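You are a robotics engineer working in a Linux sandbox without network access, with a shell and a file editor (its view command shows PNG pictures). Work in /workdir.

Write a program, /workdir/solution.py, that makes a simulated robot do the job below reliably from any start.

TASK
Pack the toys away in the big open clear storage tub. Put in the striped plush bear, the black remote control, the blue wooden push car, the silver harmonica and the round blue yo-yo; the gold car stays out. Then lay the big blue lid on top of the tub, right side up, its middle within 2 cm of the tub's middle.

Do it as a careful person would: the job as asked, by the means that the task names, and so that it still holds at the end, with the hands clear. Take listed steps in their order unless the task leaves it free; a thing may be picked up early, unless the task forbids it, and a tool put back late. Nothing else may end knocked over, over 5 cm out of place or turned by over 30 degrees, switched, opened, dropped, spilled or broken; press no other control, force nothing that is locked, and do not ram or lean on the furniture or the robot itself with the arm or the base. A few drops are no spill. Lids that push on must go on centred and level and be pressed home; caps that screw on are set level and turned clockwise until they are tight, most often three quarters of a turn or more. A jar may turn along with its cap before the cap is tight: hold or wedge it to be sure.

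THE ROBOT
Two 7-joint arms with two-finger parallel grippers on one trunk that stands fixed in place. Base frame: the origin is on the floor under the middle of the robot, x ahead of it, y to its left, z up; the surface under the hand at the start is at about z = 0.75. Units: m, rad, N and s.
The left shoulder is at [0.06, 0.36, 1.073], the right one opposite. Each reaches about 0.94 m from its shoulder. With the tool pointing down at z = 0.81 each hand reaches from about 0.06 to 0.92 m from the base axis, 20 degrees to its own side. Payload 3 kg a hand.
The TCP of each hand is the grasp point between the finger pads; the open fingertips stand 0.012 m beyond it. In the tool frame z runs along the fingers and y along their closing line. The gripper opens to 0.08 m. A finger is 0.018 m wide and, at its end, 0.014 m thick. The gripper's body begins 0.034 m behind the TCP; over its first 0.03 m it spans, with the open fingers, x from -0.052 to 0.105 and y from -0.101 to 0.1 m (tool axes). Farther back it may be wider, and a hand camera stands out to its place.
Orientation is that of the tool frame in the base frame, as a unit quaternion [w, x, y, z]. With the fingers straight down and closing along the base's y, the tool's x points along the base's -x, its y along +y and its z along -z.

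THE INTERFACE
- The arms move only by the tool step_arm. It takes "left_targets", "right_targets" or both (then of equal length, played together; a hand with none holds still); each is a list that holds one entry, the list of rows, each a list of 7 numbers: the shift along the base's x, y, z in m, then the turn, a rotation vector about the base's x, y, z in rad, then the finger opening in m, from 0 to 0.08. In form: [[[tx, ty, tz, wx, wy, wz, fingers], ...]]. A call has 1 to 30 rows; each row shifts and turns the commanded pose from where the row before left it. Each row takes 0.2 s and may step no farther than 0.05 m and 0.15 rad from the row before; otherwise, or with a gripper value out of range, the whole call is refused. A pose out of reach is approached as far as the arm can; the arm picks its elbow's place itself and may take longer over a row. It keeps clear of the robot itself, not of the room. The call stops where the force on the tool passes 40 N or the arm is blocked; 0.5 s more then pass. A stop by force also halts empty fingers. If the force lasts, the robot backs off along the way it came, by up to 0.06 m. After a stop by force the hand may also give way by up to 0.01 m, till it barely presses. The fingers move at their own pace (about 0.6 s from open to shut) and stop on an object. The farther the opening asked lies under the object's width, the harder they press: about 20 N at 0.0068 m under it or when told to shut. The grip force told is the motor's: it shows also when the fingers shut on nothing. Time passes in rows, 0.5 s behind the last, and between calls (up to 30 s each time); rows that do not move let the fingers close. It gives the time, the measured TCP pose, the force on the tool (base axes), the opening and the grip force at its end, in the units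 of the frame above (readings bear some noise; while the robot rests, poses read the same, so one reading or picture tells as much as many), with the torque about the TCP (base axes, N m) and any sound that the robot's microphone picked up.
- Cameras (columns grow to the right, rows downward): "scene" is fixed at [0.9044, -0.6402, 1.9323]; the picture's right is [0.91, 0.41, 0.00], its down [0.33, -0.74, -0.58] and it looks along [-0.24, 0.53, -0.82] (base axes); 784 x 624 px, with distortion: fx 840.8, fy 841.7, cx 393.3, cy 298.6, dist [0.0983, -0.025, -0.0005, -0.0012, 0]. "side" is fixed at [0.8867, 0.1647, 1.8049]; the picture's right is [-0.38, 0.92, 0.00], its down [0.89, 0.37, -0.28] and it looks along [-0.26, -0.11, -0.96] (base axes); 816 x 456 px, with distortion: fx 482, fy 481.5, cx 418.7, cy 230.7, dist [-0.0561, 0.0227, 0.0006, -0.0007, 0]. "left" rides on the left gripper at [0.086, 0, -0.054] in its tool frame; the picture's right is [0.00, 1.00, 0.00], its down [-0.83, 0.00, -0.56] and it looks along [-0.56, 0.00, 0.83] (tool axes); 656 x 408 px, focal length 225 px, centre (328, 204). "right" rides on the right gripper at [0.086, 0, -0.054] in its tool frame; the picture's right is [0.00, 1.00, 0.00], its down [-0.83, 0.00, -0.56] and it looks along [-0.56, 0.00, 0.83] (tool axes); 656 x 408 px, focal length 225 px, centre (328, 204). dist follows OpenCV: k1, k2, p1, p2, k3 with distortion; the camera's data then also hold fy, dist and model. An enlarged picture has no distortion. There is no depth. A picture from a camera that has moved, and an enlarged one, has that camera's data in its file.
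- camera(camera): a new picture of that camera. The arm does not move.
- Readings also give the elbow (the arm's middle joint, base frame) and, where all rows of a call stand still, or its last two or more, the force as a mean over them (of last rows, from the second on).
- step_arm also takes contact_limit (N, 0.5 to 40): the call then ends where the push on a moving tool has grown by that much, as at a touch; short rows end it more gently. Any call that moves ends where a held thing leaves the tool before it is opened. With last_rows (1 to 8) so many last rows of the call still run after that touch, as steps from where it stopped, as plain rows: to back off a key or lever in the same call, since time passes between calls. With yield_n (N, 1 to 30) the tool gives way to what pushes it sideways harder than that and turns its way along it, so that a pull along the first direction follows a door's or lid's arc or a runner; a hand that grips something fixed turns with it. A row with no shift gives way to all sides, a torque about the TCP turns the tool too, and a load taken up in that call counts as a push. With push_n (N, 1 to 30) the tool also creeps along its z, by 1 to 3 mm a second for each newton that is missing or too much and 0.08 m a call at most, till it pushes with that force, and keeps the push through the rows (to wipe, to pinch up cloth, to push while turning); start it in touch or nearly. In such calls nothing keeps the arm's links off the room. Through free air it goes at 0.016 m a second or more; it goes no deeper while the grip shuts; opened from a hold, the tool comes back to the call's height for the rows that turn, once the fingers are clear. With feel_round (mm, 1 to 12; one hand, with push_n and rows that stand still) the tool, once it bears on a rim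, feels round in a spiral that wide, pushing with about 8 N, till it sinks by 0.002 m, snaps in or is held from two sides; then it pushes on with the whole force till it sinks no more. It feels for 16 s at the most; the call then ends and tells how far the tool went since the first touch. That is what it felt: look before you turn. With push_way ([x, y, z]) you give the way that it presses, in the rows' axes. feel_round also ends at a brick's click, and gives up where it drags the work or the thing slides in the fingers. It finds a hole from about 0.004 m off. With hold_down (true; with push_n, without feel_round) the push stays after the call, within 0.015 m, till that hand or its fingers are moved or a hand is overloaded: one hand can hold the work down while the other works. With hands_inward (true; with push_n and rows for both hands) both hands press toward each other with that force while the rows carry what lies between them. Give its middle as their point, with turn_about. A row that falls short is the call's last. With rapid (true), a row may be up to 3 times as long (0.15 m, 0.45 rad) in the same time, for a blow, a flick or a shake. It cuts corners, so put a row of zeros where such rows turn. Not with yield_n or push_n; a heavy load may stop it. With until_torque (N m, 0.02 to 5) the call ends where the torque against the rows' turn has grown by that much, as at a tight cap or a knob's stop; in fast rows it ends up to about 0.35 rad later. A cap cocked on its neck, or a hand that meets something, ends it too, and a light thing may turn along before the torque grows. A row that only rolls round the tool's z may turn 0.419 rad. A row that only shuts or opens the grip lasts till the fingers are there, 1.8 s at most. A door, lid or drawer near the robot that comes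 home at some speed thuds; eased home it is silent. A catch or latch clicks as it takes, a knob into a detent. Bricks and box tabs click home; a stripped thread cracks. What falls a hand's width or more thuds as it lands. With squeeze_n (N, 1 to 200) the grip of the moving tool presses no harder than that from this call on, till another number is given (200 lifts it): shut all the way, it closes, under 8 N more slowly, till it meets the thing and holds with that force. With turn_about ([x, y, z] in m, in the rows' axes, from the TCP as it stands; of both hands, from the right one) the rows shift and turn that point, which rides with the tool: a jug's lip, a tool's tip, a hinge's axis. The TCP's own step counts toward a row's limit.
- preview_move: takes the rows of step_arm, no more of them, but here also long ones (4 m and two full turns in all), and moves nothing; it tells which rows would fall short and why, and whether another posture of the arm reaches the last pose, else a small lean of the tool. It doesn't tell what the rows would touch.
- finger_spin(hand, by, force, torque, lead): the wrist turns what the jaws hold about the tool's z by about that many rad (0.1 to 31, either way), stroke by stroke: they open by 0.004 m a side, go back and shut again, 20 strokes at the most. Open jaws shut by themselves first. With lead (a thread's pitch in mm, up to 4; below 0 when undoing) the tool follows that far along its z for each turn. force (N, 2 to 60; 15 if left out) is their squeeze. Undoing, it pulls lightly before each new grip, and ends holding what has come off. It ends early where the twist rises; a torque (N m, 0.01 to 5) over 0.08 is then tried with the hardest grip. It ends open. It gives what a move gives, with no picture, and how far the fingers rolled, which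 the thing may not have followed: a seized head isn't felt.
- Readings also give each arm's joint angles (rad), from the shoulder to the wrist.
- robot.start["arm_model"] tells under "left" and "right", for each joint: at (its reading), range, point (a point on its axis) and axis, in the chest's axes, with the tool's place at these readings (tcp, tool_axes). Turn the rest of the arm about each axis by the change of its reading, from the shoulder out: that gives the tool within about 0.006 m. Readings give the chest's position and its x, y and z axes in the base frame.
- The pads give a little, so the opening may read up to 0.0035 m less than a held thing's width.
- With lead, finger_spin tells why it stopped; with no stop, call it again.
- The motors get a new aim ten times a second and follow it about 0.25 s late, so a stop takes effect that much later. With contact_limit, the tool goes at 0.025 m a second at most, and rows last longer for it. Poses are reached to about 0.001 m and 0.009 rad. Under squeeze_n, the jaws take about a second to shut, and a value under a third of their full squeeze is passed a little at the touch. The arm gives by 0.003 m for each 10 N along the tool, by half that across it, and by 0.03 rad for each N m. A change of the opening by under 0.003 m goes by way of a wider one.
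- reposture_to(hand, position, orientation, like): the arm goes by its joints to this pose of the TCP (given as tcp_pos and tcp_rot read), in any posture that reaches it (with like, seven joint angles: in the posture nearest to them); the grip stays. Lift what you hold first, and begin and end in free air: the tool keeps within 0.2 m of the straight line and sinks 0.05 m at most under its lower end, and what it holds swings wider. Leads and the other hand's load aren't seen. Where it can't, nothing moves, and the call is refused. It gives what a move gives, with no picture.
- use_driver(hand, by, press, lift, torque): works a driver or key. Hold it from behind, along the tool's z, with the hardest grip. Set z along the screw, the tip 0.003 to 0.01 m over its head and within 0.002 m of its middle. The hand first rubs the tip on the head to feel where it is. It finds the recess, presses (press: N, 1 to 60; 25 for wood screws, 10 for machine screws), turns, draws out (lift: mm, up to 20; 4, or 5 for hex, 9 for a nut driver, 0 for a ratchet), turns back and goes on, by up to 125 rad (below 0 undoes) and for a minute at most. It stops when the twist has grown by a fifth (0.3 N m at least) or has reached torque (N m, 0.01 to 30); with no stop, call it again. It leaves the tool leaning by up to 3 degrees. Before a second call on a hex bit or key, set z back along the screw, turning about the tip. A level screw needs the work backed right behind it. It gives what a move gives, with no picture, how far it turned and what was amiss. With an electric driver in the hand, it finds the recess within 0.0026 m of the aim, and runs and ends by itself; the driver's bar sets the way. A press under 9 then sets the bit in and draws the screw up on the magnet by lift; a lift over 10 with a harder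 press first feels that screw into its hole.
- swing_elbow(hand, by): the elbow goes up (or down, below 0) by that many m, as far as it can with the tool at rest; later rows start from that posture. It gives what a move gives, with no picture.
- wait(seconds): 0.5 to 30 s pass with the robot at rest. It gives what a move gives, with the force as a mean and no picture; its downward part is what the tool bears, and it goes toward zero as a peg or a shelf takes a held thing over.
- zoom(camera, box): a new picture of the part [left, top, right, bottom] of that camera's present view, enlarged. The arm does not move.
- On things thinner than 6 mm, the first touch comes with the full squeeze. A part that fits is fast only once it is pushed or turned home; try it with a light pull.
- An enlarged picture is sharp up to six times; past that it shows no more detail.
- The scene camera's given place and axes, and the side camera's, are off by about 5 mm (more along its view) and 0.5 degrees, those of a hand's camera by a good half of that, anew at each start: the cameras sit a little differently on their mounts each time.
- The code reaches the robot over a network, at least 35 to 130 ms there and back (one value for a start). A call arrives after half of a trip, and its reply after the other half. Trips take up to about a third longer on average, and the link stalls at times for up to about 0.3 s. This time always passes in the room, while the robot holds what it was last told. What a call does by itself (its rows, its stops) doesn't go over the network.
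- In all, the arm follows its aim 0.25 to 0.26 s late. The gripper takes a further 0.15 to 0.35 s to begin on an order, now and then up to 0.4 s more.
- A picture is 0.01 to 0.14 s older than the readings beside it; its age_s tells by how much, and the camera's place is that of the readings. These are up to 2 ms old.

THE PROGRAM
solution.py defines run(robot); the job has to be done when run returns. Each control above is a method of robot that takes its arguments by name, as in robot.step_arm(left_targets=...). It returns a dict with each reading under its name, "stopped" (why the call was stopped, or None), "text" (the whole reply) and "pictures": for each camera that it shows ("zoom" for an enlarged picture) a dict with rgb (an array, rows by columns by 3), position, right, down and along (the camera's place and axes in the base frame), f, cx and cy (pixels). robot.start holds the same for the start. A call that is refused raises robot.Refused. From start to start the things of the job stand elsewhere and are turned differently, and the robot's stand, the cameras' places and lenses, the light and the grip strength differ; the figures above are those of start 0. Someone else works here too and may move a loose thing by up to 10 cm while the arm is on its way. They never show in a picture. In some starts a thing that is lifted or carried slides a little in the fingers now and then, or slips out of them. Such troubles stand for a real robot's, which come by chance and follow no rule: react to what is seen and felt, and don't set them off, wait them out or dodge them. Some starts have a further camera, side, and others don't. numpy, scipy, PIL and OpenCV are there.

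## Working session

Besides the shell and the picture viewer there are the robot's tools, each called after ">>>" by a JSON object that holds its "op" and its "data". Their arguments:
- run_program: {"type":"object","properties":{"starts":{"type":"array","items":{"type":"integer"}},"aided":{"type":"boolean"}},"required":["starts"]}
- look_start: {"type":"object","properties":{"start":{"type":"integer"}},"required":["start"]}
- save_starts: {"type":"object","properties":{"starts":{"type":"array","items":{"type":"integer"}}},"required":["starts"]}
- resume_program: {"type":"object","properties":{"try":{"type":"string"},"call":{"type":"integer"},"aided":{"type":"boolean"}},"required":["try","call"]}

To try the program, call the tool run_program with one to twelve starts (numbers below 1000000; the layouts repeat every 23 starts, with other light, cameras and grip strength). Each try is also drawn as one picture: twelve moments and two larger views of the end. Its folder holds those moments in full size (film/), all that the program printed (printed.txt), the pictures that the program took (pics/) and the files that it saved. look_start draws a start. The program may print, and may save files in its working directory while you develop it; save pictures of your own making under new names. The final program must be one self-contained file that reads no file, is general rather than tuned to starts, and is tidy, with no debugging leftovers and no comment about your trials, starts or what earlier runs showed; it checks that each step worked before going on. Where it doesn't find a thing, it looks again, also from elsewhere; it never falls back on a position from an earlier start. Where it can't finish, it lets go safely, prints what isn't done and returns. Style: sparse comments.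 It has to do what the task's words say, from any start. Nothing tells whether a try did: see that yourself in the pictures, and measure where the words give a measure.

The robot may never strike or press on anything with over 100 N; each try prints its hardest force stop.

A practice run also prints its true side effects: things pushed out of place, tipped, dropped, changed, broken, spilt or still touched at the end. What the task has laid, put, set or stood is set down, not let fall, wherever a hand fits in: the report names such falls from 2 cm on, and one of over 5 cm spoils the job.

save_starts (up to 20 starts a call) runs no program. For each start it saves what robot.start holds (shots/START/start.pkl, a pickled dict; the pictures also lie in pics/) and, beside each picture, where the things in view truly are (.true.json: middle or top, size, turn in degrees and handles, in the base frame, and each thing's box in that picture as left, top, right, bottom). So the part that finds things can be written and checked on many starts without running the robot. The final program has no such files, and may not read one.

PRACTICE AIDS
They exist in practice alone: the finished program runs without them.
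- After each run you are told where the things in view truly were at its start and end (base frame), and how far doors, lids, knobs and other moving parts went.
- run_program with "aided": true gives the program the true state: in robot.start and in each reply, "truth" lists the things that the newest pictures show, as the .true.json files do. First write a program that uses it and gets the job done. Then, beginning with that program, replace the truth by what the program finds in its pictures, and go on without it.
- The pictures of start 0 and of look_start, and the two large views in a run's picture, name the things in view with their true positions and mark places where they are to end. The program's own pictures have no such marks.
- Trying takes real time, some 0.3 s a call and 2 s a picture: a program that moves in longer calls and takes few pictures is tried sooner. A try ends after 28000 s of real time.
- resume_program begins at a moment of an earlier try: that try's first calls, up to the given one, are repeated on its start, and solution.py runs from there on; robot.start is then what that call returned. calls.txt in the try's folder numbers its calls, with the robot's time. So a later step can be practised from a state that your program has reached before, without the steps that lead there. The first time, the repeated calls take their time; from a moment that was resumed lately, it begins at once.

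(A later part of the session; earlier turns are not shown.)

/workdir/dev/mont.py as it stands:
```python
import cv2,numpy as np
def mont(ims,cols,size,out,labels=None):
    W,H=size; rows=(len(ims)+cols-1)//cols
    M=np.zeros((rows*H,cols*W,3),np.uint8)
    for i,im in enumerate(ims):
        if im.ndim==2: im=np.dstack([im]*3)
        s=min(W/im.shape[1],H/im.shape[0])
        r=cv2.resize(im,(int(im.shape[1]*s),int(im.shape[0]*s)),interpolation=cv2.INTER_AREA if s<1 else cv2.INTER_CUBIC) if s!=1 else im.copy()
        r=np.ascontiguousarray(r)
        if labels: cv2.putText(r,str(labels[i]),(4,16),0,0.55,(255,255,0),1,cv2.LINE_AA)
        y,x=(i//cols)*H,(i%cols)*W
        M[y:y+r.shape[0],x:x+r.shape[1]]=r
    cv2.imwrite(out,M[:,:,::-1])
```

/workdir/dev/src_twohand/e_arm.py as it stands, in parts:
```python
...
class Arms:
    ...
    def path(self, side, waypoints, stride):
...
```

View /workdir/runs/039_start320/film.png

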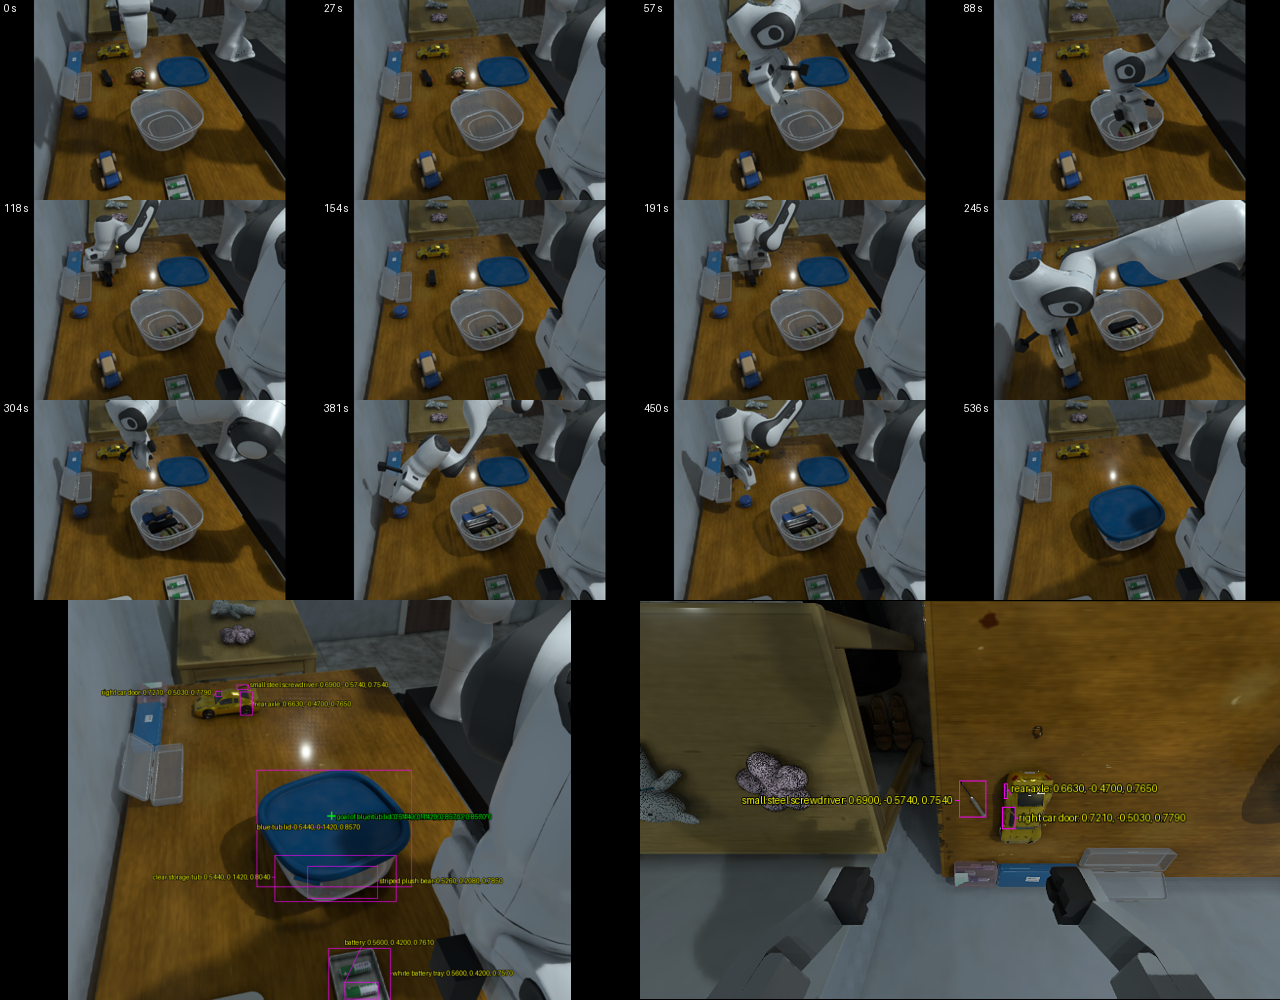

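View /workdir/runs/039_start322/film.png

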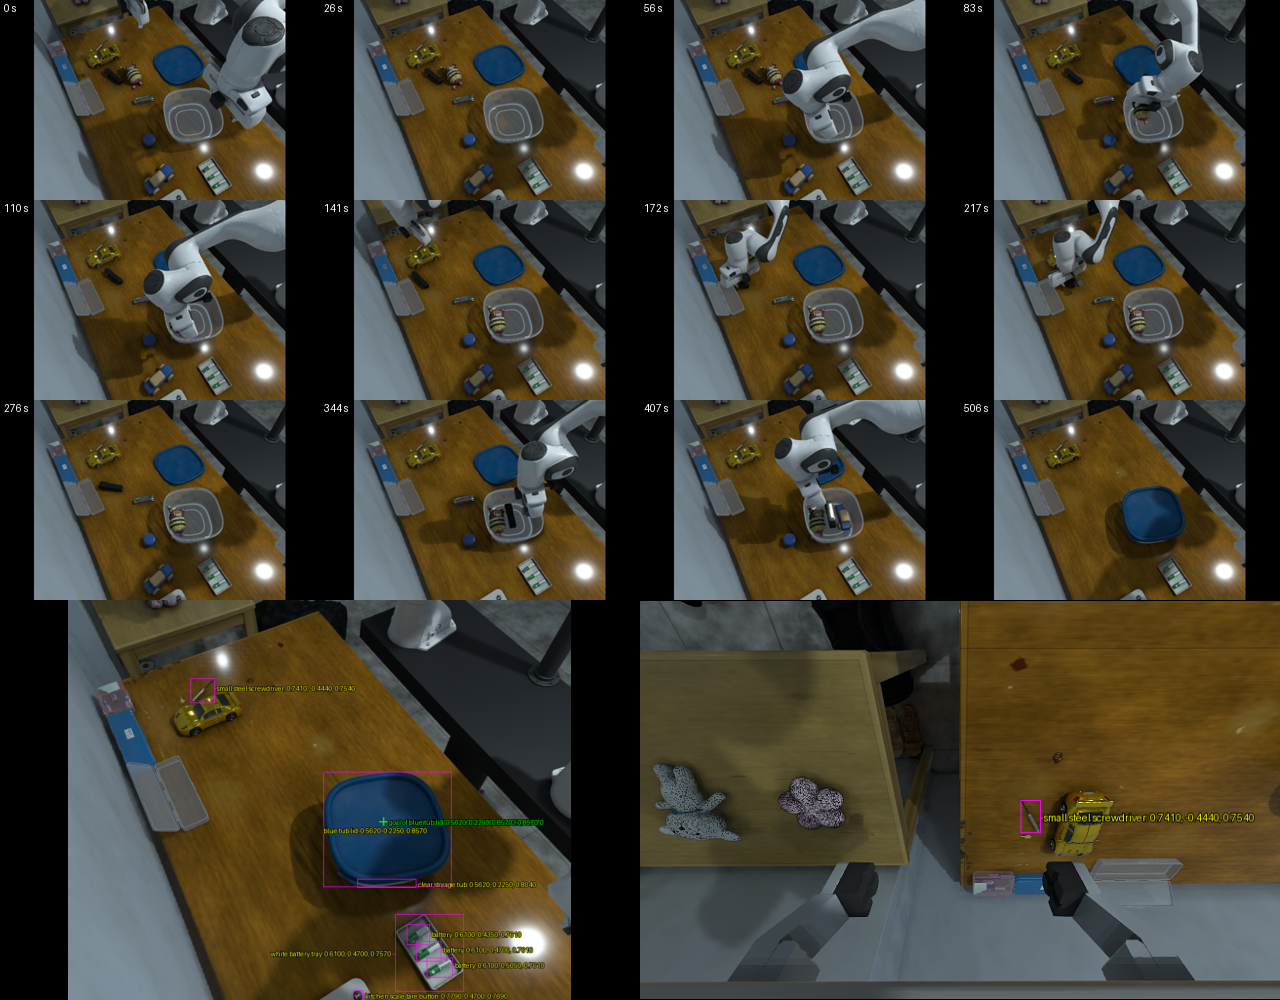

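```bash
cd /workdir; ls runs/039_start320 runs/039_start320/pics | head -120; head -c 1500 runs/039_start320/calls.txt
```

```text
runs/039_start320:
calls.txt
film
film.png
pics
printed.txt
solution.py

runs/039_start320/pics:
000_left.json
000_left.png
000_right.json
000_right.png
000_scene.json
000_scene.png
000_side.json
000_side.png
002_left.json
002_left.png
003_right.json
003_right.png
006_left.json
006_left.png
007_right.json
007_right.png
009_left.json
009_left.png
010_right.json
010_right.png
013_left.json
013_left.png
014_right.json
014_right.png
018_left.json
018_left.png
020_left.json
020_left.png
025_right.json
025_right.png
027_right.json
027_right.png
031_left.json
031_left.png
034_left.json
034_left.png
037_left.json
037_left.png
041_left.json
041_left.png
046_left.json
046_left.png
056_left.json
056_left.png
059_left.json
059_left.png
063_right.json
063_right.png
067_right.json
067_right.png
077_right.json
077_right.png
079_right.json
079_right.png
083_left.json
083_left.png
085_left.json
085_left.png
091_right.json
091_right.png
095_left.json
095_left.png
097_left.json
097_left.png
101_right.json
101_right.png
105_right.json
105_right.png
110_right.json
110_right.png
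123_left.json
123_left.png
125_left.json
125_left.png
128_left.json
128_left.png
131_left.json
131_left.png
135_left.json
135_left.png
141_left.json
141_left.png
153_left.json
153_left.png
155_left.json
155_left.png
159_left.json
159_left.png
162_left.json
162_left.png
169_left.json
169_left.png
176_left.json
176_left.png
186_left.json
186_left.png
188_left.json
188_left.png
195_right.json
195_right.png
198_right.json
198_right.png
207_right.json
207_right.png
209_right.json
209_right.png
215_left.json
215_left.png
219_left.json
219_left.png
225_right.json
1 2.8 s step_arm
2 2.8 s camera
3 2.9 s camera
4 7.0 s step_arm
5 7.1 s camera
6 7.1 s camera
7 10.7 s step_arm
8 10.7 s camera
9 10.8 s camera
10 13.8 s step_arm
11 13.8 s camera
12 13.9 s camera
13 17.0 s step_arm
14 20.6 s step_arm
15 20.6 s camera
16 22.8 s step_arm
17 22.8 s camera
18 26.8 s step_arm
19 31.9 s step_arm
20 32.0 s camera
21 34.1 s step_arm
22 34.2 s camera
23 50.5 s step_arm
24 54.8 s step_arm
25 54.9 s camera
26 57.0 s step_arm
27 57.1 s camera
28 64.0 s step_arm
29 64.1 s camera
30 65.1 s step_arm
31 69.9 s step_arm
32 69.9 s camera
33 72.6 s step_arm
34 79.2 s step_arm
35 80.3 s step_arm
36 80.4 s camera
37 81.2 s step_arm
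38 87.8 s step_arm
39 89.7 s step_arm
40 90.8 s wait
41 91.9 s step_arm
42 95.0 s step_arm
43 98.8 s step_arm
44 98.8 s camera
45 101.2 s step_arm
46 101.3 s camera
47 106.1 s step_arm
48 112.0 s step_arm
49 112.1 s camera
50 113.7 s step_arm
51 118.2 s step_arm
52 118.3 s camera
53 119.5 s step_arm
54 123.5 s step_arm
55 124.5 s wait
56 125.6 s wait
57 127.0 s step_arm
58 129.1 s step_arm
59 134.3 s step_arm
60 134.3 s camera
61 136.5 s step_arm
62 136.5 s camera
63 142.4 s step_arm
64 146.8 s step_arm
65 146.8 s camera
66 149.0 s step_arm
67 149.0 s camera
68 153.8 s step_arm
69 154.5 s step_arm
70 156.2 s reposture_to
71 161.7 s step_arm
72 161.8 s camera
73 167.4 s step_arm
74 171.8 s step_arm
75 171.8 s camera
76 174.0 s step_arm
77 174.1 s camera
78 178.9 s step_arm
79 184.4 s step_arm
80 184.5 s camera
81 186.1 s step_arm
82 19
```

```bash
cd /workdir
cat /tmp/m.py; cat src/b_models.py; ls runs/039_start322/pics/*.png | xargs -n1 basename | tr '\n' ' '
```

```text
import sys; sys.path.insert(0,'/workdir/dev')
from data import *
from mont import mont
r=sys.argv[1]; idx=list(map(int,sys.argv[3:])); P=pics(r)
mont([(255*(P[i].rgb/255.)**.7).astype(np.uint8) for i in idx],3,(656,408),'/workdir/v/'+sys.argv[2]+'.png',[f'{i} {P[i].n} {P[i].side} {P[i].tool[:3,3].round(3)}' for i in idx])


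# ---------------------------------------------------------------- shapes

def box_skin(centre, half, step):
    axes = [np.linspace(-1, 1, max(2, int(np.ceil(2 * h / step)) + 1)) for h in half]
    grid = np.stack(np.meshgrid(*axes), -1).reshape(-1, 3)
    return grid[np.abs(grid).max(1) == 1] * half + centre


def block(centre, half, powers=(10, 10), axis=2):
    """Points on a superellipsoid, which ranges from a ball (powers 2, 2) over a drum to a box."""
    cube = box_skin(np.zeros(3), half, 0.003) / half
    a, b, c = np.abs(np.roll(cube, 2 - axis, 1)).T
    n, m = powers
    return cube / (((a ** n + b ** n) ** (m / n) + c ** m) ** (1 / m))[:, None] * half + centre


# The upright flanks of glossy things mirror the table, so they have colours of their own.
GLOSSY = {"black": "black flank", "steel": "steel flank"}
KEYS = ("orange", "black flank")


class Part:
    """A convex piece of one colour."""

    def __init__(self, colour, skin):
        self.colour, self.skin = colour, skin
        self.low, self.high = skin.min(0), skin.max(0)
        ways = box_skin(np.zeros(3), np.ones(3), 0.2)
        self.hull = skin[np.unique((skin @ ways.T).argmax(0))]


@dataclass(frozen=True)
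class Grip:
    """Where the TCP goes on a thing, the width there and the closing line's turn. A risky grip only draws it nearer."""
    x: float
    z: float
    width: float
    angle: float = 0.0
    y: float = 0.0
    risk: float = 0.0
    leeway: float = 0.007


def underside(points, cell):
    points = points[np.argsort(points[:, 2])]
    return points[np.unique(np.round(points[:, :2] / cell), axis=0, return_index=True)[1]]


class Shape:
    """A thing in one way of lying: x along it, the origin under its middle.

    The first part bears the others. The period is the turn, in degrees, after which it looks the same.
    """

    def __init__(self, pieces, grips=(), roll=0, period=360):
        pieces = [(colour, apply(turn(x=roll * DEG), skin)) for colour, skin in pieces]
        body = np.vstack([skin for colour, skin in pieces if colour not in KEYS])
        low, high = body.min(0), body.max(0)
        self.parts = []
        for colour, skin in pieces:
            skin = skin - (0, (low[1] + high[1]) / 2, low[2])
            if colour in GLOSSY:
                self.parts += [Part(colour, skin[skin[:, 2] > skin[:, 2].max() - 0.005]), Part(GLOSSY[colour], skin)]
            else:
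                self.parts.append(Part(colour, skin))
        self.grips, self.period, self.round = grips, period, period == 0
        self.skin = np.vstack([part.skin for part in self.parts])
        self.hull = np.vstack([part.hull for part in self.parts])
        self.height = high[2] - low[2]
        self.middle = np.array([0, 0, self.height / 2])
        self.sole = underside(self.skin, 0.005)


@dataclass(eq=False)
class Item:
    """The first shape is the usual one. The berth is along and across the tub, with the bear's wall below 0."""
    name: str
    shapes: list
    berth: tuple = ()
    soft: bool = False


def bear_shapes():
    body = block((0.002, 0, 0.0315), (0.052, 0.035, 0.0315), (2, 3), 0)
    pieces = []
    for colour, start, end in (("white", -0.0065, 0.005), ("fur", -1, -0.0065), ("wool", 0.005, 1)):
        band = body[(body[:, 0] > start - 0.003) & (body[:, 0] < end + 0.003)]
        pieces.append((colour, np.clip(band, (start, -1, -1), (end, 1, 1))))
    return [Shape(pieces, [Grip(0.0, 0.038, 0.066)] + [Grip(x, 0.038, 0.066, risk=2) for x in (-0.025, 0.025)])]


def remote_shapes():
    """Its keys are on a flank of its front half, so only the rear half is gripped."""
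    pieces = [("black", block((-0.037, 0, 0.0155), (0.023, 0.0145, 0.0155), (4, 20))),
              ("black", block((0.022, 0, 0.0155), (0.037, 0.012, 0.014))),
              ("orange", block((-0.032, -0.0158, 0.0165), (0.008, 0.0027, 0.007))),
              ("black flank", block((-0.002, -0.0138, 0.0165), (0.007, 0.0027, 0.007)))]
    return [Shape(pieces, [Grip(0.024, 0.022, width), Grip(0.046, 0.022, width, risk=2)], roll)
            for roll, width in ((0, 0.024), (180, 0.024), (90, 0.029), (-90, 0.029))]


def car_shapes():
    pieces = [("blue", block((0, 0, 0.024), (0.0625, 0.02, 0.015))),
              ("tan", block((-0.009, 0, 0.0505), (0.0285, 0.018, 0.0115), (8, 8)))]
    pieces += [("tan", block((x, y, 0.016), (0.016, 0.005, 0.016), (2, 10), 1))
               for x, y in product((-0.038, 0.038), (-0.026, 0.026))]
    upright = [Grip(-0.002, 0.054, 0.037), Grip(-0.009, 0.055, 0.057, np.pi / 2)]
    upright += [Grip(-0.009, 0.058, 0.057, np.pi / 2, y, 2 + 60 * abs(y)) for y in (-0.018, -0.009, 0.009, 0.018)]
    upright += [Grip(x, 0.058, 0.037, risk=2) for x in (-0.03, 0.013)]
    upright += [Grip(x, 0.032, 0.062, risk=2) for x in (-0.044, 0.044)]
    shapes = [Shape(pieces, upright)]
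    for s in (1, -1):
        ends = [Grip(x, 0.046, 0.039, y=s * 0.0115, risk=2) for x in (-0.05, 0.042)]
        shapes.append(Shape(pieces, [Grip(0.0, 0.042, 0.053, y=-s * 0.0045)] + ends, s * 90))
    ends = [Grip(x, 0.048, 0.062, risk=2) for x in (-0.04, 0.04)]
    return shapes + [Shape(pieces, [Grip(0.0, 0.044, 0.04)] + ends, 180)]


def harmonica_shapes():
    pieces = [("steel", block((0, 0, 0.0105), (0.051, 0.014, 0.0105), (20, 10)))]
    return [Shape(pieces, [Grip(x, z, width, risk=2 * (x != 0)) for x in (0.0, -0.034, 0.034)], roll, 180)
            for roll, z, width in ((0, 0.018, 0.028), (90, 0.021, 0.022))]


def yoyo_shapes():
    pieces = [("blue", block((0, 0, z), (0.0275, 0.0275, 0.0085), (2, 3))) for z in (0.0085, 0.0275)]
    # Pinched too far short of its middle, it squirts away.
    flat = [Grip(x, 0.029, 0.055, risk=risk, leeway=min(0.007, 0.0195 - x))
            for x, risk in ((0.0, 0), (0.006, 2), (0.01, 2.6), (0.013, 3.6), (0.0145, 4.8), (0.016, 6.5), (0.0175, 10))]
    on_edge = [Grip(0.0, 0.036, 0.036)] + [Grip(x, 0.036, 0.036, risk=2) for x in (-0.014, 0.014)]
    return [Shape(pieces, flat, period=0), Shape(pieces, on_edge, 90, 180)]


BEAR = Item("plush bear", bear_shapes(), (0.0, -0.062), soft=True)
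REMOTE = Item("remote control", remote_shapes(), (-0.034, 0.006))
CAR = Item("push car", car_shapes(), (-0.014, 0.057))
HARMONICA = Item("harmonica", harmonica_shapes(), (-0.036, 0.006))
YOYO = Item("yo-yo", yoyo_shapes(), (0.058, -0.006))
TOYS = (BEAR, REMOTE, CAR, HARMONICA, YOYO)

TUB_RIM, TUB_HEIGHT, TUB_FLOOR = 0.1205, 0.108, 0.004
TUB_WALL, TUB_TAPER = 0.0975, 0.182
HEADROOM = 0.096
LID_BEAD, LID_SEAT = 0.1212, 0.100


def squircle(half, z, count=96, power=3.08):
    angle = np.linspace(0, 2 * np.pi, count, endpoint=False)
    c, s = np.cos(angle), np.sin(angle)
    radius = half / (np.abs(c) ** power + np.abs(s) ** power) ** (1 / power)
    return np.column_stack([radius * c, radius * s, np.full(count, z)])


TUB = Shape([("milky", np.vstack([squircle(0.099, 0), squircle(0.123, TUB_HEIGHT)]))])
LID_RINGS = (0.1269, 0), (0.1259, 0.0115), (0.122, 0.014), (0.117, 0.014), (0.112, 0.014)
LID_SHAPE = Shape([("azure", np.vstack([squircle(half, z, 160) for half, z in LID_RINGS]))], period=90)
LID = Item("lid", [LID_SHAPE])

# Sections of a finger: tool z, and how far its two faces lie outside the pad.
FINGER = ((0.012, 0, 0.014), (0.004, 0, 0.015), (-0.006, 0, 0.016), (-0.015, 0.01, 0.021), (-0.025, 0.01, 0.026))


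@lru_cache(maxsize=None)
def hand_skin(opening):
    """Points on the fingers, the gripper's body, its camera and the wrist, in the tool frame."""
    lens = shift(0.0925, 0, -0.066) @ turn(y=-34 * DEG)
    stalk = shift(0.055, 0, -0.086) @ turn(y=-20 * DEG)
    skins = [box_skin((0, 0, -0.073), (0.021, 0.1, 0.038), 0.008),
             box_skin((0, 0, -0.085), (0.031, 0.05, 0.025), 0.012),
             box_skin((-0.038, 0, -0.066), (0.014, 0.016, 0.02), 0.008),
             apply(lens, box_skin((0, 0, 0), (0.012, 0.012, 0.012), 0.008)),
             apply(stalk, box_skin((0, 0, 0), (0.03, 0.005, 0.005), 0.008)),
             box_skin((0, -0.06, -0.135), (0.025, 0.03, 0.02), 0.015)]
    skins += [squircle(0.046, z, 24, 2) for z in np.arange(-0.25, -0.11, 0.015)]
    for s in (-1, 1):
        for z, inner, outer in FINGER:
            centre = (0, s * (opening + inner + outer) / 2, z)
            skins.append(box_skin(centre, (0.0095, (outer - inner) / 2, 0), 0.005))
    return np.unique(np.vstack(skins), axis=0)


@dataclass
class Sighting:
    shape: Shape
    pose: np.ndarray
    score: float = 0.0

    @property
    def middle(self):
        return apply(self.pose, self.shape.middle)

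    @property
    def tilt(self):
        return np.arccos(min(1, self.pose[2, 2]))

    @property
    def bottom(self):
        return apply(self.pose, self.shape.hull)[:, 2].min()

    @property
    def top(self):
        return apply(self.pose, self.shape.hull)[:, 2].max()
000_left.png 000_right.png 000_scene.png 000_side.png 002_left.png 003_right.png 006_left.png 007_right.png 009_left.png 010_right.png 013_left.png 014_right.png 018_left.png 020_left.png 025_right.png 027_right.png 031_left.png 034_left.png 041_right.png 045_right.png 049_right.png 061_left.png 064_left.png 070_right.png 074_right.png 079_right.png 082_right.png 084_right.png 088_left.png 090_left.png 094_right.png 098_right.png 106_right.png 108_right.png 112_left.png 114_left.png 118_right.png 122_right.png 131_right.png 133_right.png 137_left.png 139_left.png 143_right.png 146_left.png 148_left.png 153_right.png 156_right.png 160_right.png 170_left.png 173_left.png 175_left.png 178_left.png 182_left.png 190_left.png 195_left.png 198_left.png 201_left.png 205_left.png 213_left.png 215_left.png 218_left.png 221_left.png 225_left.png 234_left.png 236_left.png 240_left.png 243_left.png 248_right.png 250_right.png 252_right.png 256_right.png 261_left.png 263_left.png 
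```

```bash
cd /workdir; cat src/a_base.py src/c_plan.py
```

```text
"""Pack five toys into the clear tub and lay the blue lid on it."""
from collections import Counter
from contextlib import suppress
from dataclasses import dataclass, replace
from functools import cached_property, lru_cache
from itertools import product

import cv2
import numpy as np
from scipy.ndimage import gaussian_filter1d
from scipy.optimize import least_squares
from scipy.spatial.transform import Rotation

TABLE = 0.75
SIDES = {"left": 1, "right": -1}
OTHER = {"left": "right", "right": "left"}
SHOULDER = {side: np.array([0.06, 0.36 * s, 1.073]) for side, s in SIDES.items()}
WRIST_REACH = 0.7165
OPEN = 0.08
UP = np.array([0.0, 0.0, 1.0])
DOWN = np.diag([-1.0, 1.0, -1.0, 1.0])
DEG = np.pi / 180


class Halt(Exception):
    """A move or a check went wrong, so the step is begun anew."""


class GiveUp(Exception):
    """The job cannot be finished."""


# ---------------------------------------------------------------- poses (4 x 4)

def shift(x=0.0, y=0.0, z=0.0):
    pose = np.eye(4)
    pose[:3, 3] = x, y, z
    return pose


def turn(x=0.0, y=0.0, z=0.0):
    pose = np.eye(4)
    pose[:3, :3] = cv2.Rodrigues(np.array([x, y, z], float))[0]
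    return pose


def on_table(x, y, yaw, height=0.0):
    return shift(x, y, TABLE + height) @ turn(z=yaw)


def at_height(pose, z):
    return shift(z=z - pose[2, 3]) @ pose


def apply(pose, points):
    return np.asarray(points) @ pose[:3, :3].T + pose[:3, 3]


def yaw_of(pose):
    return np.arctan2(pose[1, 0], pose[0, 0])


def wrap(angle, period=2 * np.pi):
    return (angle + period / 2) % period - period / 2


def rotvec(pose):
    return Rotation.from_matrix(pose[:3, :3]).as_rotvec()


def gap(a, b):
    return np.linalg.norm(a[:2, 3] - b[:2, 3])


def unit(vector):
    return vector / max(np.linalg.norm(vector), 1e-9)


def lean_and_yaw(side, tool):
    """Split a tool pose into its lean and a yaw that is unwrapped to suit the last joint."""
    axis = np.array([tool[1, 2], -tool[0, 2], 0.0])
    lean = unit(axis) * np.arccos(np.clip(-tool[2, 2], -1, 1))
    out = tool[:2, 3] - SHOULDER[side][:2]
    middle = np.arctan2(out[1], out[0]) - SIDES[side] * np.pi / 4
    twist = wrap(yaw_of(turn(*-lean) @ tool @ DOWN) - middle)
    return lean, middle + twist, twist


def wrist_of(side, tool, rise=0.0):
    along = tool[:3, 2]
    flange = tool[:3, 3] - 0.207 * along
    back = SHOULDER[side] + rise * UP - flange
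    return flange + 0.088 * unit(back - along * (back @ along))


def reachable(side, tool, spare=0.0):
    stretch = np.linalg.norm(wrist_of(side, tool) - SHOULDER[side])
    if not 0.23 < stretch < WRIST_REACH - spare:
        return False
    outward = tool[:2, 2] @ unit(tool[:2, 3] - SHOULDER[side][:2])
    if outward > 0.25 + stretch:
        return False
    return abs(lean_and_yaw(side, tool)[2]) < 2.6


# ---------------------------------------------------------------- planning

CELL = 0.002
CORNER = np.array([0.0, -1.0])
GRID = np.stack(np.meshgrid(np.arange(680), np.arange(1000), indexing="ij"), -1) * CELL + CORNER


def disc(radius):
    return cv2.getStructuringElement(cv2.MORPH_ELLIPSE, (2 * int(round(radius)) + 1,) * 2)


def squircle_norm(pose, points, power=3.08):
    local = (points - pose[:2, 3]) @ pose[:2, :2]
    return (np.abs(local) ** power).sum(-1) ** (1 / power)


class Relief:
    """Heights over the table on a fine grid; all that is under a height counts as solid."""

    def __init__(self, z=None):
        self.z = np.zeros(GRID.shape[:2], np.float32) if z is None else z.astype(np.float32)

    def __or__(self, other):
        return Relief(np.maximum(self.z, other.z))

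    def index(self, points):
        cells = np.rint((points[..., :2] - CORNER) / CELL).astype(np.int32)
        return cells[..., 0] * self.z.shape[1] + cells[..., 1]

    def at(self, points):
        return self.z.take(self.index(points), mode="clip")

    def with_thing(self, thing):
        points = apply(thing.pose, thing.shape.skin)
        z = np.zeros_like(self.z)
        np.maximum.at(z.reshape(-1), self.index(points) % z.size, points[:, 2] - TABLE)
        return self | Relief(cv2.morphologyEx(z, cv2.MORPH_CLOSE, disc(2)))

    def with_tub(self, tub):
        i, j = ((tub[:2, 3] - CORNER) / CELL).astype(int)
        window = np.s_[max(0, i - 80):i + 80, max(0, j - 80):j + 80]
        norm = squircle_norm(tub, GRID[window])
        z = np.zeros_like(self.z)
        z[window] = np.clip((norm - TUB_WALL) / TUB_TAPER, TUB_FLOOR, TUB_HEIGHT) * (norm < TUB_RIM + 0.003)
        return self | Relief(z)

    def grown(self, margin):
        return Relief(cv2.dilate(self.z, disc(margin / CELL)))

    def overlap(self, points):
        """How far the deepest of these points lies under the relief."""
        return (self.at(points) + TABLE - points[:, 2]).max()

    def sweep(self, points, move):
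        return max(self.overlap(points + part * move * (1, 1, 0)) for part in np.linspace(0.07, 1, 14))

    def hurdle(self, points, move):
        """How far the points that are clear now must rise to stay clear along this level move."""
        return self.sweep(points[self.at(points) + TABLE < points[:, 2] + 0.001], move)

    def landing(self, offsets, spots):
        """The height at which a cloud of points, lowered at each spot, first touches."""
        index = self.index(spots)[:, None] + self.index(offsets[:, :2] + CORNER)
        return (self.z.take(index, mode="clip") - offsets[:, 2].astype(np.float32)).max(1)


@dataclass
class Grasp:
    side: str
    tool: np.ndarray
    held: np.ndarray
    grip: Grip
    opening: float
    cost: float


@dataclass
class Stow:
    tool: np.ndarray
    rest: np.ndarray
    fall: float
    cost: float


# The arm picks its own posture, so the forearm may hang this much lower than reckoned.
SAG = 0.02


def forearm_skin(side, tool):
    """Points round the wrist joint and the forearm, which holds it from the inner side."""
    wrist = wrist_of(side, tool, 0.2)
    inward = SIDES[side] * unit(np.cross(wrist - tool[:3, 3], tool[:3, 2]))
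    back = SHOULDER[side] + 0.2 * UP - wrist
    back = unit(back - inward * (back @ inward))
    frame = shift(*wrist)
    frame[:3, :3] = np.column_stack([back, np.cross(inward, back), inward])
    rings = [squircle(radius, z, 24, 2) for z, radius in zip(np.linspace(-0.055, 0.125, 10), [0.04] + [0.05] * 8 + [0.035])]
    rings += [squircle(0.047, d, 24, 2)[:, ::-1] + (0, 0, 0.08 - 0.35 * d) for d in np.arange(0.02, 0.24, 0.015)]
    return apply(frame, np.vstack(rings))


def repeats(tool, tried):
    return sum(gap(tool, old) < 0.012 and np.abs(tool - old)[:3, :3].max() < 0.2 for old in tried)


def approaches(toy, thing):
    """The reachable tool poses for each grip, with how the thing then sits in the hand and a cost for leaning."""
    shape = thing.shape
    turns = np.arange(0, 360, 10) if shape.round else (0, 180)
    rolls = (0, 8, -8) if shape.round else (0, 8, -8, 16, -16, 24, -24)
    skews = (0,) if shape.round or toy.soft else (0, 15, -15)
    pitches = [0] + [s * pitch for pitch in (8, 16, 24, 30, 34, 38, 42, 46) for s in (1, -1)]
    for half_turn, roll, skew, pitch in product(turns, rolls, skews, pitches):
        lying = thing.pose @ turn(z=half_turn * DEG) if shape.round else thing.pose
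        pitched = turn(y=pitch * DEG) @ DOWN
        attitude = turn(z=skew * DEG) @ turn(x=roll * DEG) @ pitched
        cost = abs(pitch) / 16 + abs(roll) / (16 if toy.soft else 5) + abs(skew) / 5
        sides = list(SIDES)
        for grip in shape.grips:
            square = shift(grip.x, grip.y, grip.z) @ turn(z=0 if shape.round else grip.angle + half_turn * DEG)
            tool = lying @ square @ attitude
            for side in [side for side in sides if reachable(side, tool)]:
                # A hard thing squares itself to the pads as they shut.
                held = np.linalg.inv(square @ (attitude if toy.soft else pitched))
                yield Grasp(side, tool, held, grip, OPEN, cost + grip.risk + 0.6 * (not reachable(side, tool, 0.006)))
                if shape.round:
                    sides.remove(side)


def grasps(toy, thing, others, tried):
    """The ways to grip a thing from above, the plainest and roomiest first."""
    own = Relief().with_thing(thing)
    tight, roomy = others.grown(0.003), others.grown(0.012)
    sole = apply(thing.pose, thing.shape.sole)
    wedged = max(0, tight.overlap(sole))
    found = []
    for grasp in approaches(toy, thing):
        options = []
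        for slack, slack_cost in ((0.024, 0.0), (0.012, 0.7)):
            opening = min(OPEN, grasp.grip.width + slack)
            hand = apply(grasp.tool, hand_skin(opening))
            if own.overlap(hand) <= (0.012 if toy.soft else -0.001) and hand[:, 2].min() > TABLE + 0.002:
                squeeze = 600 * max(0, tight.overlap(hand) + 0.002) + min(1, 100 * max(0, roomy.overlap(hand) + 0.003))
                options.append((slack_cost + squeeze, opening))
        if options:
            cost, opening = min(options)
            squared = np.c_[apply(grasp.tool @ grasp.held, thing.shape.sole)[:, :2], sole[:, 2]]
            cost += 300 * max(0, tight.overlap(squared) - wedged)
            graze = roomy.overlap(forearm_skin(grasp.side, grasp.tool))
            cost += 600 * max(0, graze) + 200 * max(0, graze + SAG / 2) + repeats(grasp.tool, tried)
            found.append(replace(grasp, opening=opening, cost=grasp.cost + cost))
    return sorted(found, key=lambda grasp: grasp.cost)


def release_opening(toy, grip):
    return min(OPEN, grip.width + (0.008 if toy.soft else 0.007))


def berth_frames(tub, packed):
    """The turns and mirrorings of the packing pattern that best agree with what is in the tub."""
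    frames = [tub @ turn(z=k * np.pi / 2) @ np.diag([mirror, 1.0, 1.0, 1.0])
              for k, mirror in product(range(4), (1, -1))]
    misfit = np.array([sum(gap(frame @ shift(*toy.berth), thing.pose) for toy, thing in packed.items())
                       for frame in frames])
    return [frame for frame, off in zip(frames, misfit) if off < misfit.min() + 0.02]


class Packer:
    """Finds where a held toy can be set down in the tub: low, steady, and with room for the hand."""

    def __init__(self, tub, packed, margin=0.0):
        self.tub = tub
        self.frames = berth_frames(tub, packed)
        walls, hard, soft = Relief().with_tub(tub), Relief(), Relief()
        for toy, thing in packed.items():
            if toy.soft:
                soft = soft.with_thing(thing)
            else:
                hard = hard.with_thing(thing)
        self.ground = walls | hard | soft
        self.padded = walls.grown(0.004 + margin) | hard.grown(0.002 + margin / 2) | soft
        squashed = Relief(cv2.erode(soft.z, disc(2)) - 0.008)
        self.snug = walls.grown(0.002 + margin) | hard.grown(0.002 + margin / 2) | squashed
        steps = np.arange(-0.072, 0.073, 0.004)
        spots = np.stack(np.meshgrid(steps, steps), -1).reshape(-1, 2) + np.rint(tub[:2, 3] / CELL) * CELL
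        self.spots = spots[squircle_norm(tub, spots) < 0.072]

    def best(self, toy, shape, grasp):
        """Try the toy's berth with ample room round the hand, then with little, then the whole tub."""
        step = 30 if shape.round else 90
        stow = self.search(toy, shape, grasp, self.padded, 0.022, step)
        if not stow or stow.cost > 0.03:
            stow = self.search(toy, shape, grasp, self.snug, 0.022, step, stow)
        if not stow or stow.cost > 0.04:
            stow = self.search(toy, shape, grasp, self.padded, 1.0, 22.5, stow)
        return stow

    def search(self, toy, shape, grasp, bounds, stray, yaw_step, best=None):
        hand = hand_skin(release_opening(toy, grasp.grip))
        to_tool = shift(*-shape.middle) @ np.linalg.inv(grasp.held)
        rolls = (0, 15, -15, 24, -24, 30, -30, 36, -36) if toy.soft else (0, 7, -7, 14, -14)
        pitches = (0, 10, -10, 20, -20, 30, -30) if shape.round else (0, 8, -8)
        quarters = [(shape.sole[:, 0] * a > 0.004) & (shape.sole[:, 1] * b > 0.003)
                    for a, b in product((1, -1), repeat=2)]
        bed = self.ground if toy.soft else bounds
        pull = 1.5 if toy.soft else 0.5
        # A round toy slides off a perch.
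        gravity = 1.0 if shape.round else 0.3
        for yaw in yaw_of(self.tub) + np.arange(0, 360, yaw_step) * DEG:
            off = np.min([np.linalg.norm(self.spots - (frame @ shift(*toy.berth))[:2, 3], axis=1)
                          + (0 if shape.round else 0.04 * abs(wrap(yaw - yaw_of(frame), np.pi)))
                          for frame in self.frames], 0)
            spots, off = self.spots[off < stray], off[off < stray]
            if not len(spots):
                continue
            sole = apply(turn(z=yaw), shape.sole)
            props = np.array([self.ground.landing(sole[quarter], spots) for quarter in quarters])
            rest, wobble = props.mean(0), np.ptp(props, axis=0)
            top = props.max(0) + shape.height + 0.3 * wobble
            base = gravity * rest + 0.5 * wobble + pull * off + 10 * np.maximum(0, top - HEADROOM)
            for roll, pitch in product(rolls, pitches):
                tilt_cost = (abs(roll) * (0.2 if toy.soft else 1) + abs(pitch)) * 0.0003
                keep = np.flatnonzero(base + tilt_cost < (best.cost if best else 1.0))
                if not len(keep):
                    continue
                attitude = turn(z=yaw) @ turn(y=pitch * DEG) @ turn(x=roll * DEG)
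                cloud = apply(attitude @ to_tool, hand)
                cloud = cloud[cloud[:, 2] < TUB_HEIGHT - shape.middle[2]]
                height = np.maximum(bounds.landing(cloud, spots[keep]) + 0.001,
                                    bed.landing(apply(attitude, shape.sole - shape.middle), spots[keep]))
                fall = np.maximum(0, height - shape.middle[2] - rest[keep])
                cost = base[keep] + tilt_cost + fall + 2 * np.maximum(0, fall - 0.015)
                for i in np.argsort(cost)[:6]:
                    if best and cost[i] >= best.cost:
                        break
                    tool = shift(*spots[keep[i]], TABLE + height[i]) @ attitude @ to_tool
                    if (reachable(grasp.side, tool, 0.006) and reachable(grasp.side, shift(z=0.17) @ tool, 0.003)
                            and self.padded.overlap(forearm_skin(grasp.side, tool)) < -SAG):
                        best = Stow(tool, on_table(*spots[keep[i]], yaw, rest[keep[i]]), fall[i], cost[i])
                        break
        return best


def plan_stow(toy, thing, options, packer):
    """The grasp that gives the best pick and set-down together, with that set-down."""
    best, stows = None, {}
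    for grasp in options:
        if (best and grasp.cost > best[0] - 0.3) or len(stows) >= 24:
            break
        key = (grasp.side, np.round(grasp.held, 3).tobytes())
        if grasp.grip.risk or key in stows:
            continue
        stow = stows[key] = packer.best(toy, thing.shape, grasp)
        if stow and (best is None or grasp.cost + 100 * stow.cost < best[0]):
            best = (grasp.cost + 100 * stow.cost, grasp, stow)
    return best and best[1:]


def plan_draw(thing, options, others, tub):
    """A grasp, a free place that is easier to pick from, and the lift needed on the way there."""
    sole = apply(thing.pose, thing.shape.sole) - thing.pose[:3, 3]
    spots = GRID[::5, ::5].reshape(-1, 2)
    way = np.linalg.norm(spots - thing.pose[:2, 3], axis=1)
    spots, way = spots[way < 0.3], way[way < 0.3]
    near = others.grown(0.012)
    cost = 4 * way + 1000 * near.landing(sole, spots) + 30 * others.grown(0.034).landing(sole, spots)
    cost += 30 * np.maximum(0, 0.245 - squircle_norm(tub, spots)) + 100 * (spots[:, 0] < 0.42)
    stretch = {side: np.linalg.norm(spots - SHOULDER[side][:2], axis=1) for side in SIDES}
    packers = [side for side in SIDES if np.linalg.norm(tub[:2, 3] - SHOULDER[side][:2]) < 0.78] or SIDES
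    cost += 40 * np.maximum(0, np.min([stretch[side] for side in packers], 0) - 0.775)
    ranked = np.argsort(cost)[:np.count_nonzero(cost < 8)]
    sector = np.arctan2(*(spots - thing.pose[:2, 3]).T) // (15 * DEG) + 100 * np.digitize(way, (0.02, 0.05, 0.09, 0.15))
    choice = ranked[np.sort(np.unique(sector[ranked], return_index=True)[1])]
    best = None
    for grasp in options[:12]:
        body = np.vstack([apply(grasp.tool, hand_skin(grasp.opening)), sole + thing.pose[:3, 3]])
        before = forearm_skin(grasp.side, grasp.tool)
        for i in choice:
            if best and grasp.cost + cost[i] > best[0]:
                break
            move = np.append(spots[i] - thing.pose[:2, 3], TABLE - thing.pose[2, 3])
            tool = shift(*move) @ grasp.tool
            if not reachable(grasp.side, tool):
                continue
            after = forearm_skin(grasp.side, tool)
            clash = max(0, near.overlap(apply(tool, hand_skin(grasp.opening))), near.overlap(after) + SAG)
            hurdle = max(near.hurdle(body, move), others.hurdle(body, move))
            for relief in (near, others):
                graze = relief.sweep(np.vstack([before, after - move]), move)
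                if graze > relief.overlap(before) + 0.003:
                    hurdle = max(hurdle, graze + SAG)
            lift = 0.0015 if hurdle < 0.001 else hurdle + 0.015 / (1 + grasp.grip.risk)
            total = grasp.cost + cost[i] + 600 * clash + (10 + 8 * grasp.grip.risk ** 2) * lift
            if lift < 0.14 and (best is None or total < best[0]):
                best = (total, grasp, move, lift)
    return best and best[1:]


def sagging(held):
    """How the lid sits in the hand, roughly, once it hangs by the pinched edge."""
    edge = np.linalg.inv(held)[:3, 3]
    return held @ shift(*edge) @ turn(*10 * DEG * unit(np.cross(edge, UP))) @ shift(*-edge)


def plan_lid(lid, tub, others, tried):
    """A grasp on the lid's bead, and the lid's pose on the tub."""
    near = others.grown(0.012)
    grip, opening = Grip(0.0, 0.015, 0.016, y=LID_BEAD, leeway=0.009), 0.04
    plans = []
    for side, edge, half_turn, quarter, pitch in product(SIDES, range(4), (0, np.pi), range(4), (0, 0.2, -0.2, 0.4, -0.4)):
        pinch = turn(z=edge * np.pi / 2) @ shift(0, grip.y, grip.z + 0.01 * abs(pitch)) @ turn(z=half_turn) @ turn(y=pitch) @ DOWN
        seat = shift(z=LID_SEAT) @ turn(z=quarter * np.pi / 2)
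        goal = tub @ seat
        tools = [lid @ pinch, goal @ pinch]
        if not all(reachable(side, shift(z=dz) @ tool, 0.01) for tool in tools for dz in (0, 0.1)):
            continue
        outer = [SIDES[side] * (tool[1, 3] - thing[1, 3]) / LID_BEAD for tool, thing in zip(tools, (lid, goal))]
        cost = abs(wrap(yaw_of(goal) - yaw_of(lid))) - 0.5 * outer[1] - 0.2 * outer[0] + repeats(tools[0], tried)
        cost += 0.2 * sum(abs(lean_and_yaw(side, tool)[2]) for tool in tools)
        cost += 5 * abs(pitch) + 20 * (1 + tools[0][2, 2])
        cost += 600 * max(0, near.overlap(apply(tools[0], hand_skin(opening))), near.overlap(forearm_skin(side, tools[0])) + SAG)
        plans.append((Grasp(side, tools[0], np.linalg.inv(pinch), grip, opening, cost), seat))
    if not plans:
        raise Halt("no hand reaches both the lid and the tub")
    return min(plans, key=lambda plan: plan[0].cost)
```

```bash
cd /workdir; cat > /tmp/m2.py <<'E'
import sys; sys.path.insert(0,'/workdir/dev')
import numpy as np
from PIL import Image
from mont import mont
out=sys.argv[1]; ims=[];labs=[]
for a in sys.argv[2:]:
    r,n=a.split(':')
    import glob
    f=glob.glob(f'/workdir/runs/{r}/pics/{n}_*.png')[0]
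    ims.append((255*(np.array(Image.open(f).convert('RGB'))/255.)**.6).astype(np.uint8)); labs.append(a)
mont(ims,3,(656,408),'/workdir/v/'+out+'.png',labs)
E
python /tmp/m2.py k320 039_start320:063 039_start320:067 039_start320:077 039_start320:101 039_start320:105 039_start320:110 039_start320:123 039_start320:186 039_start322:118
```

```text
(no output)
```

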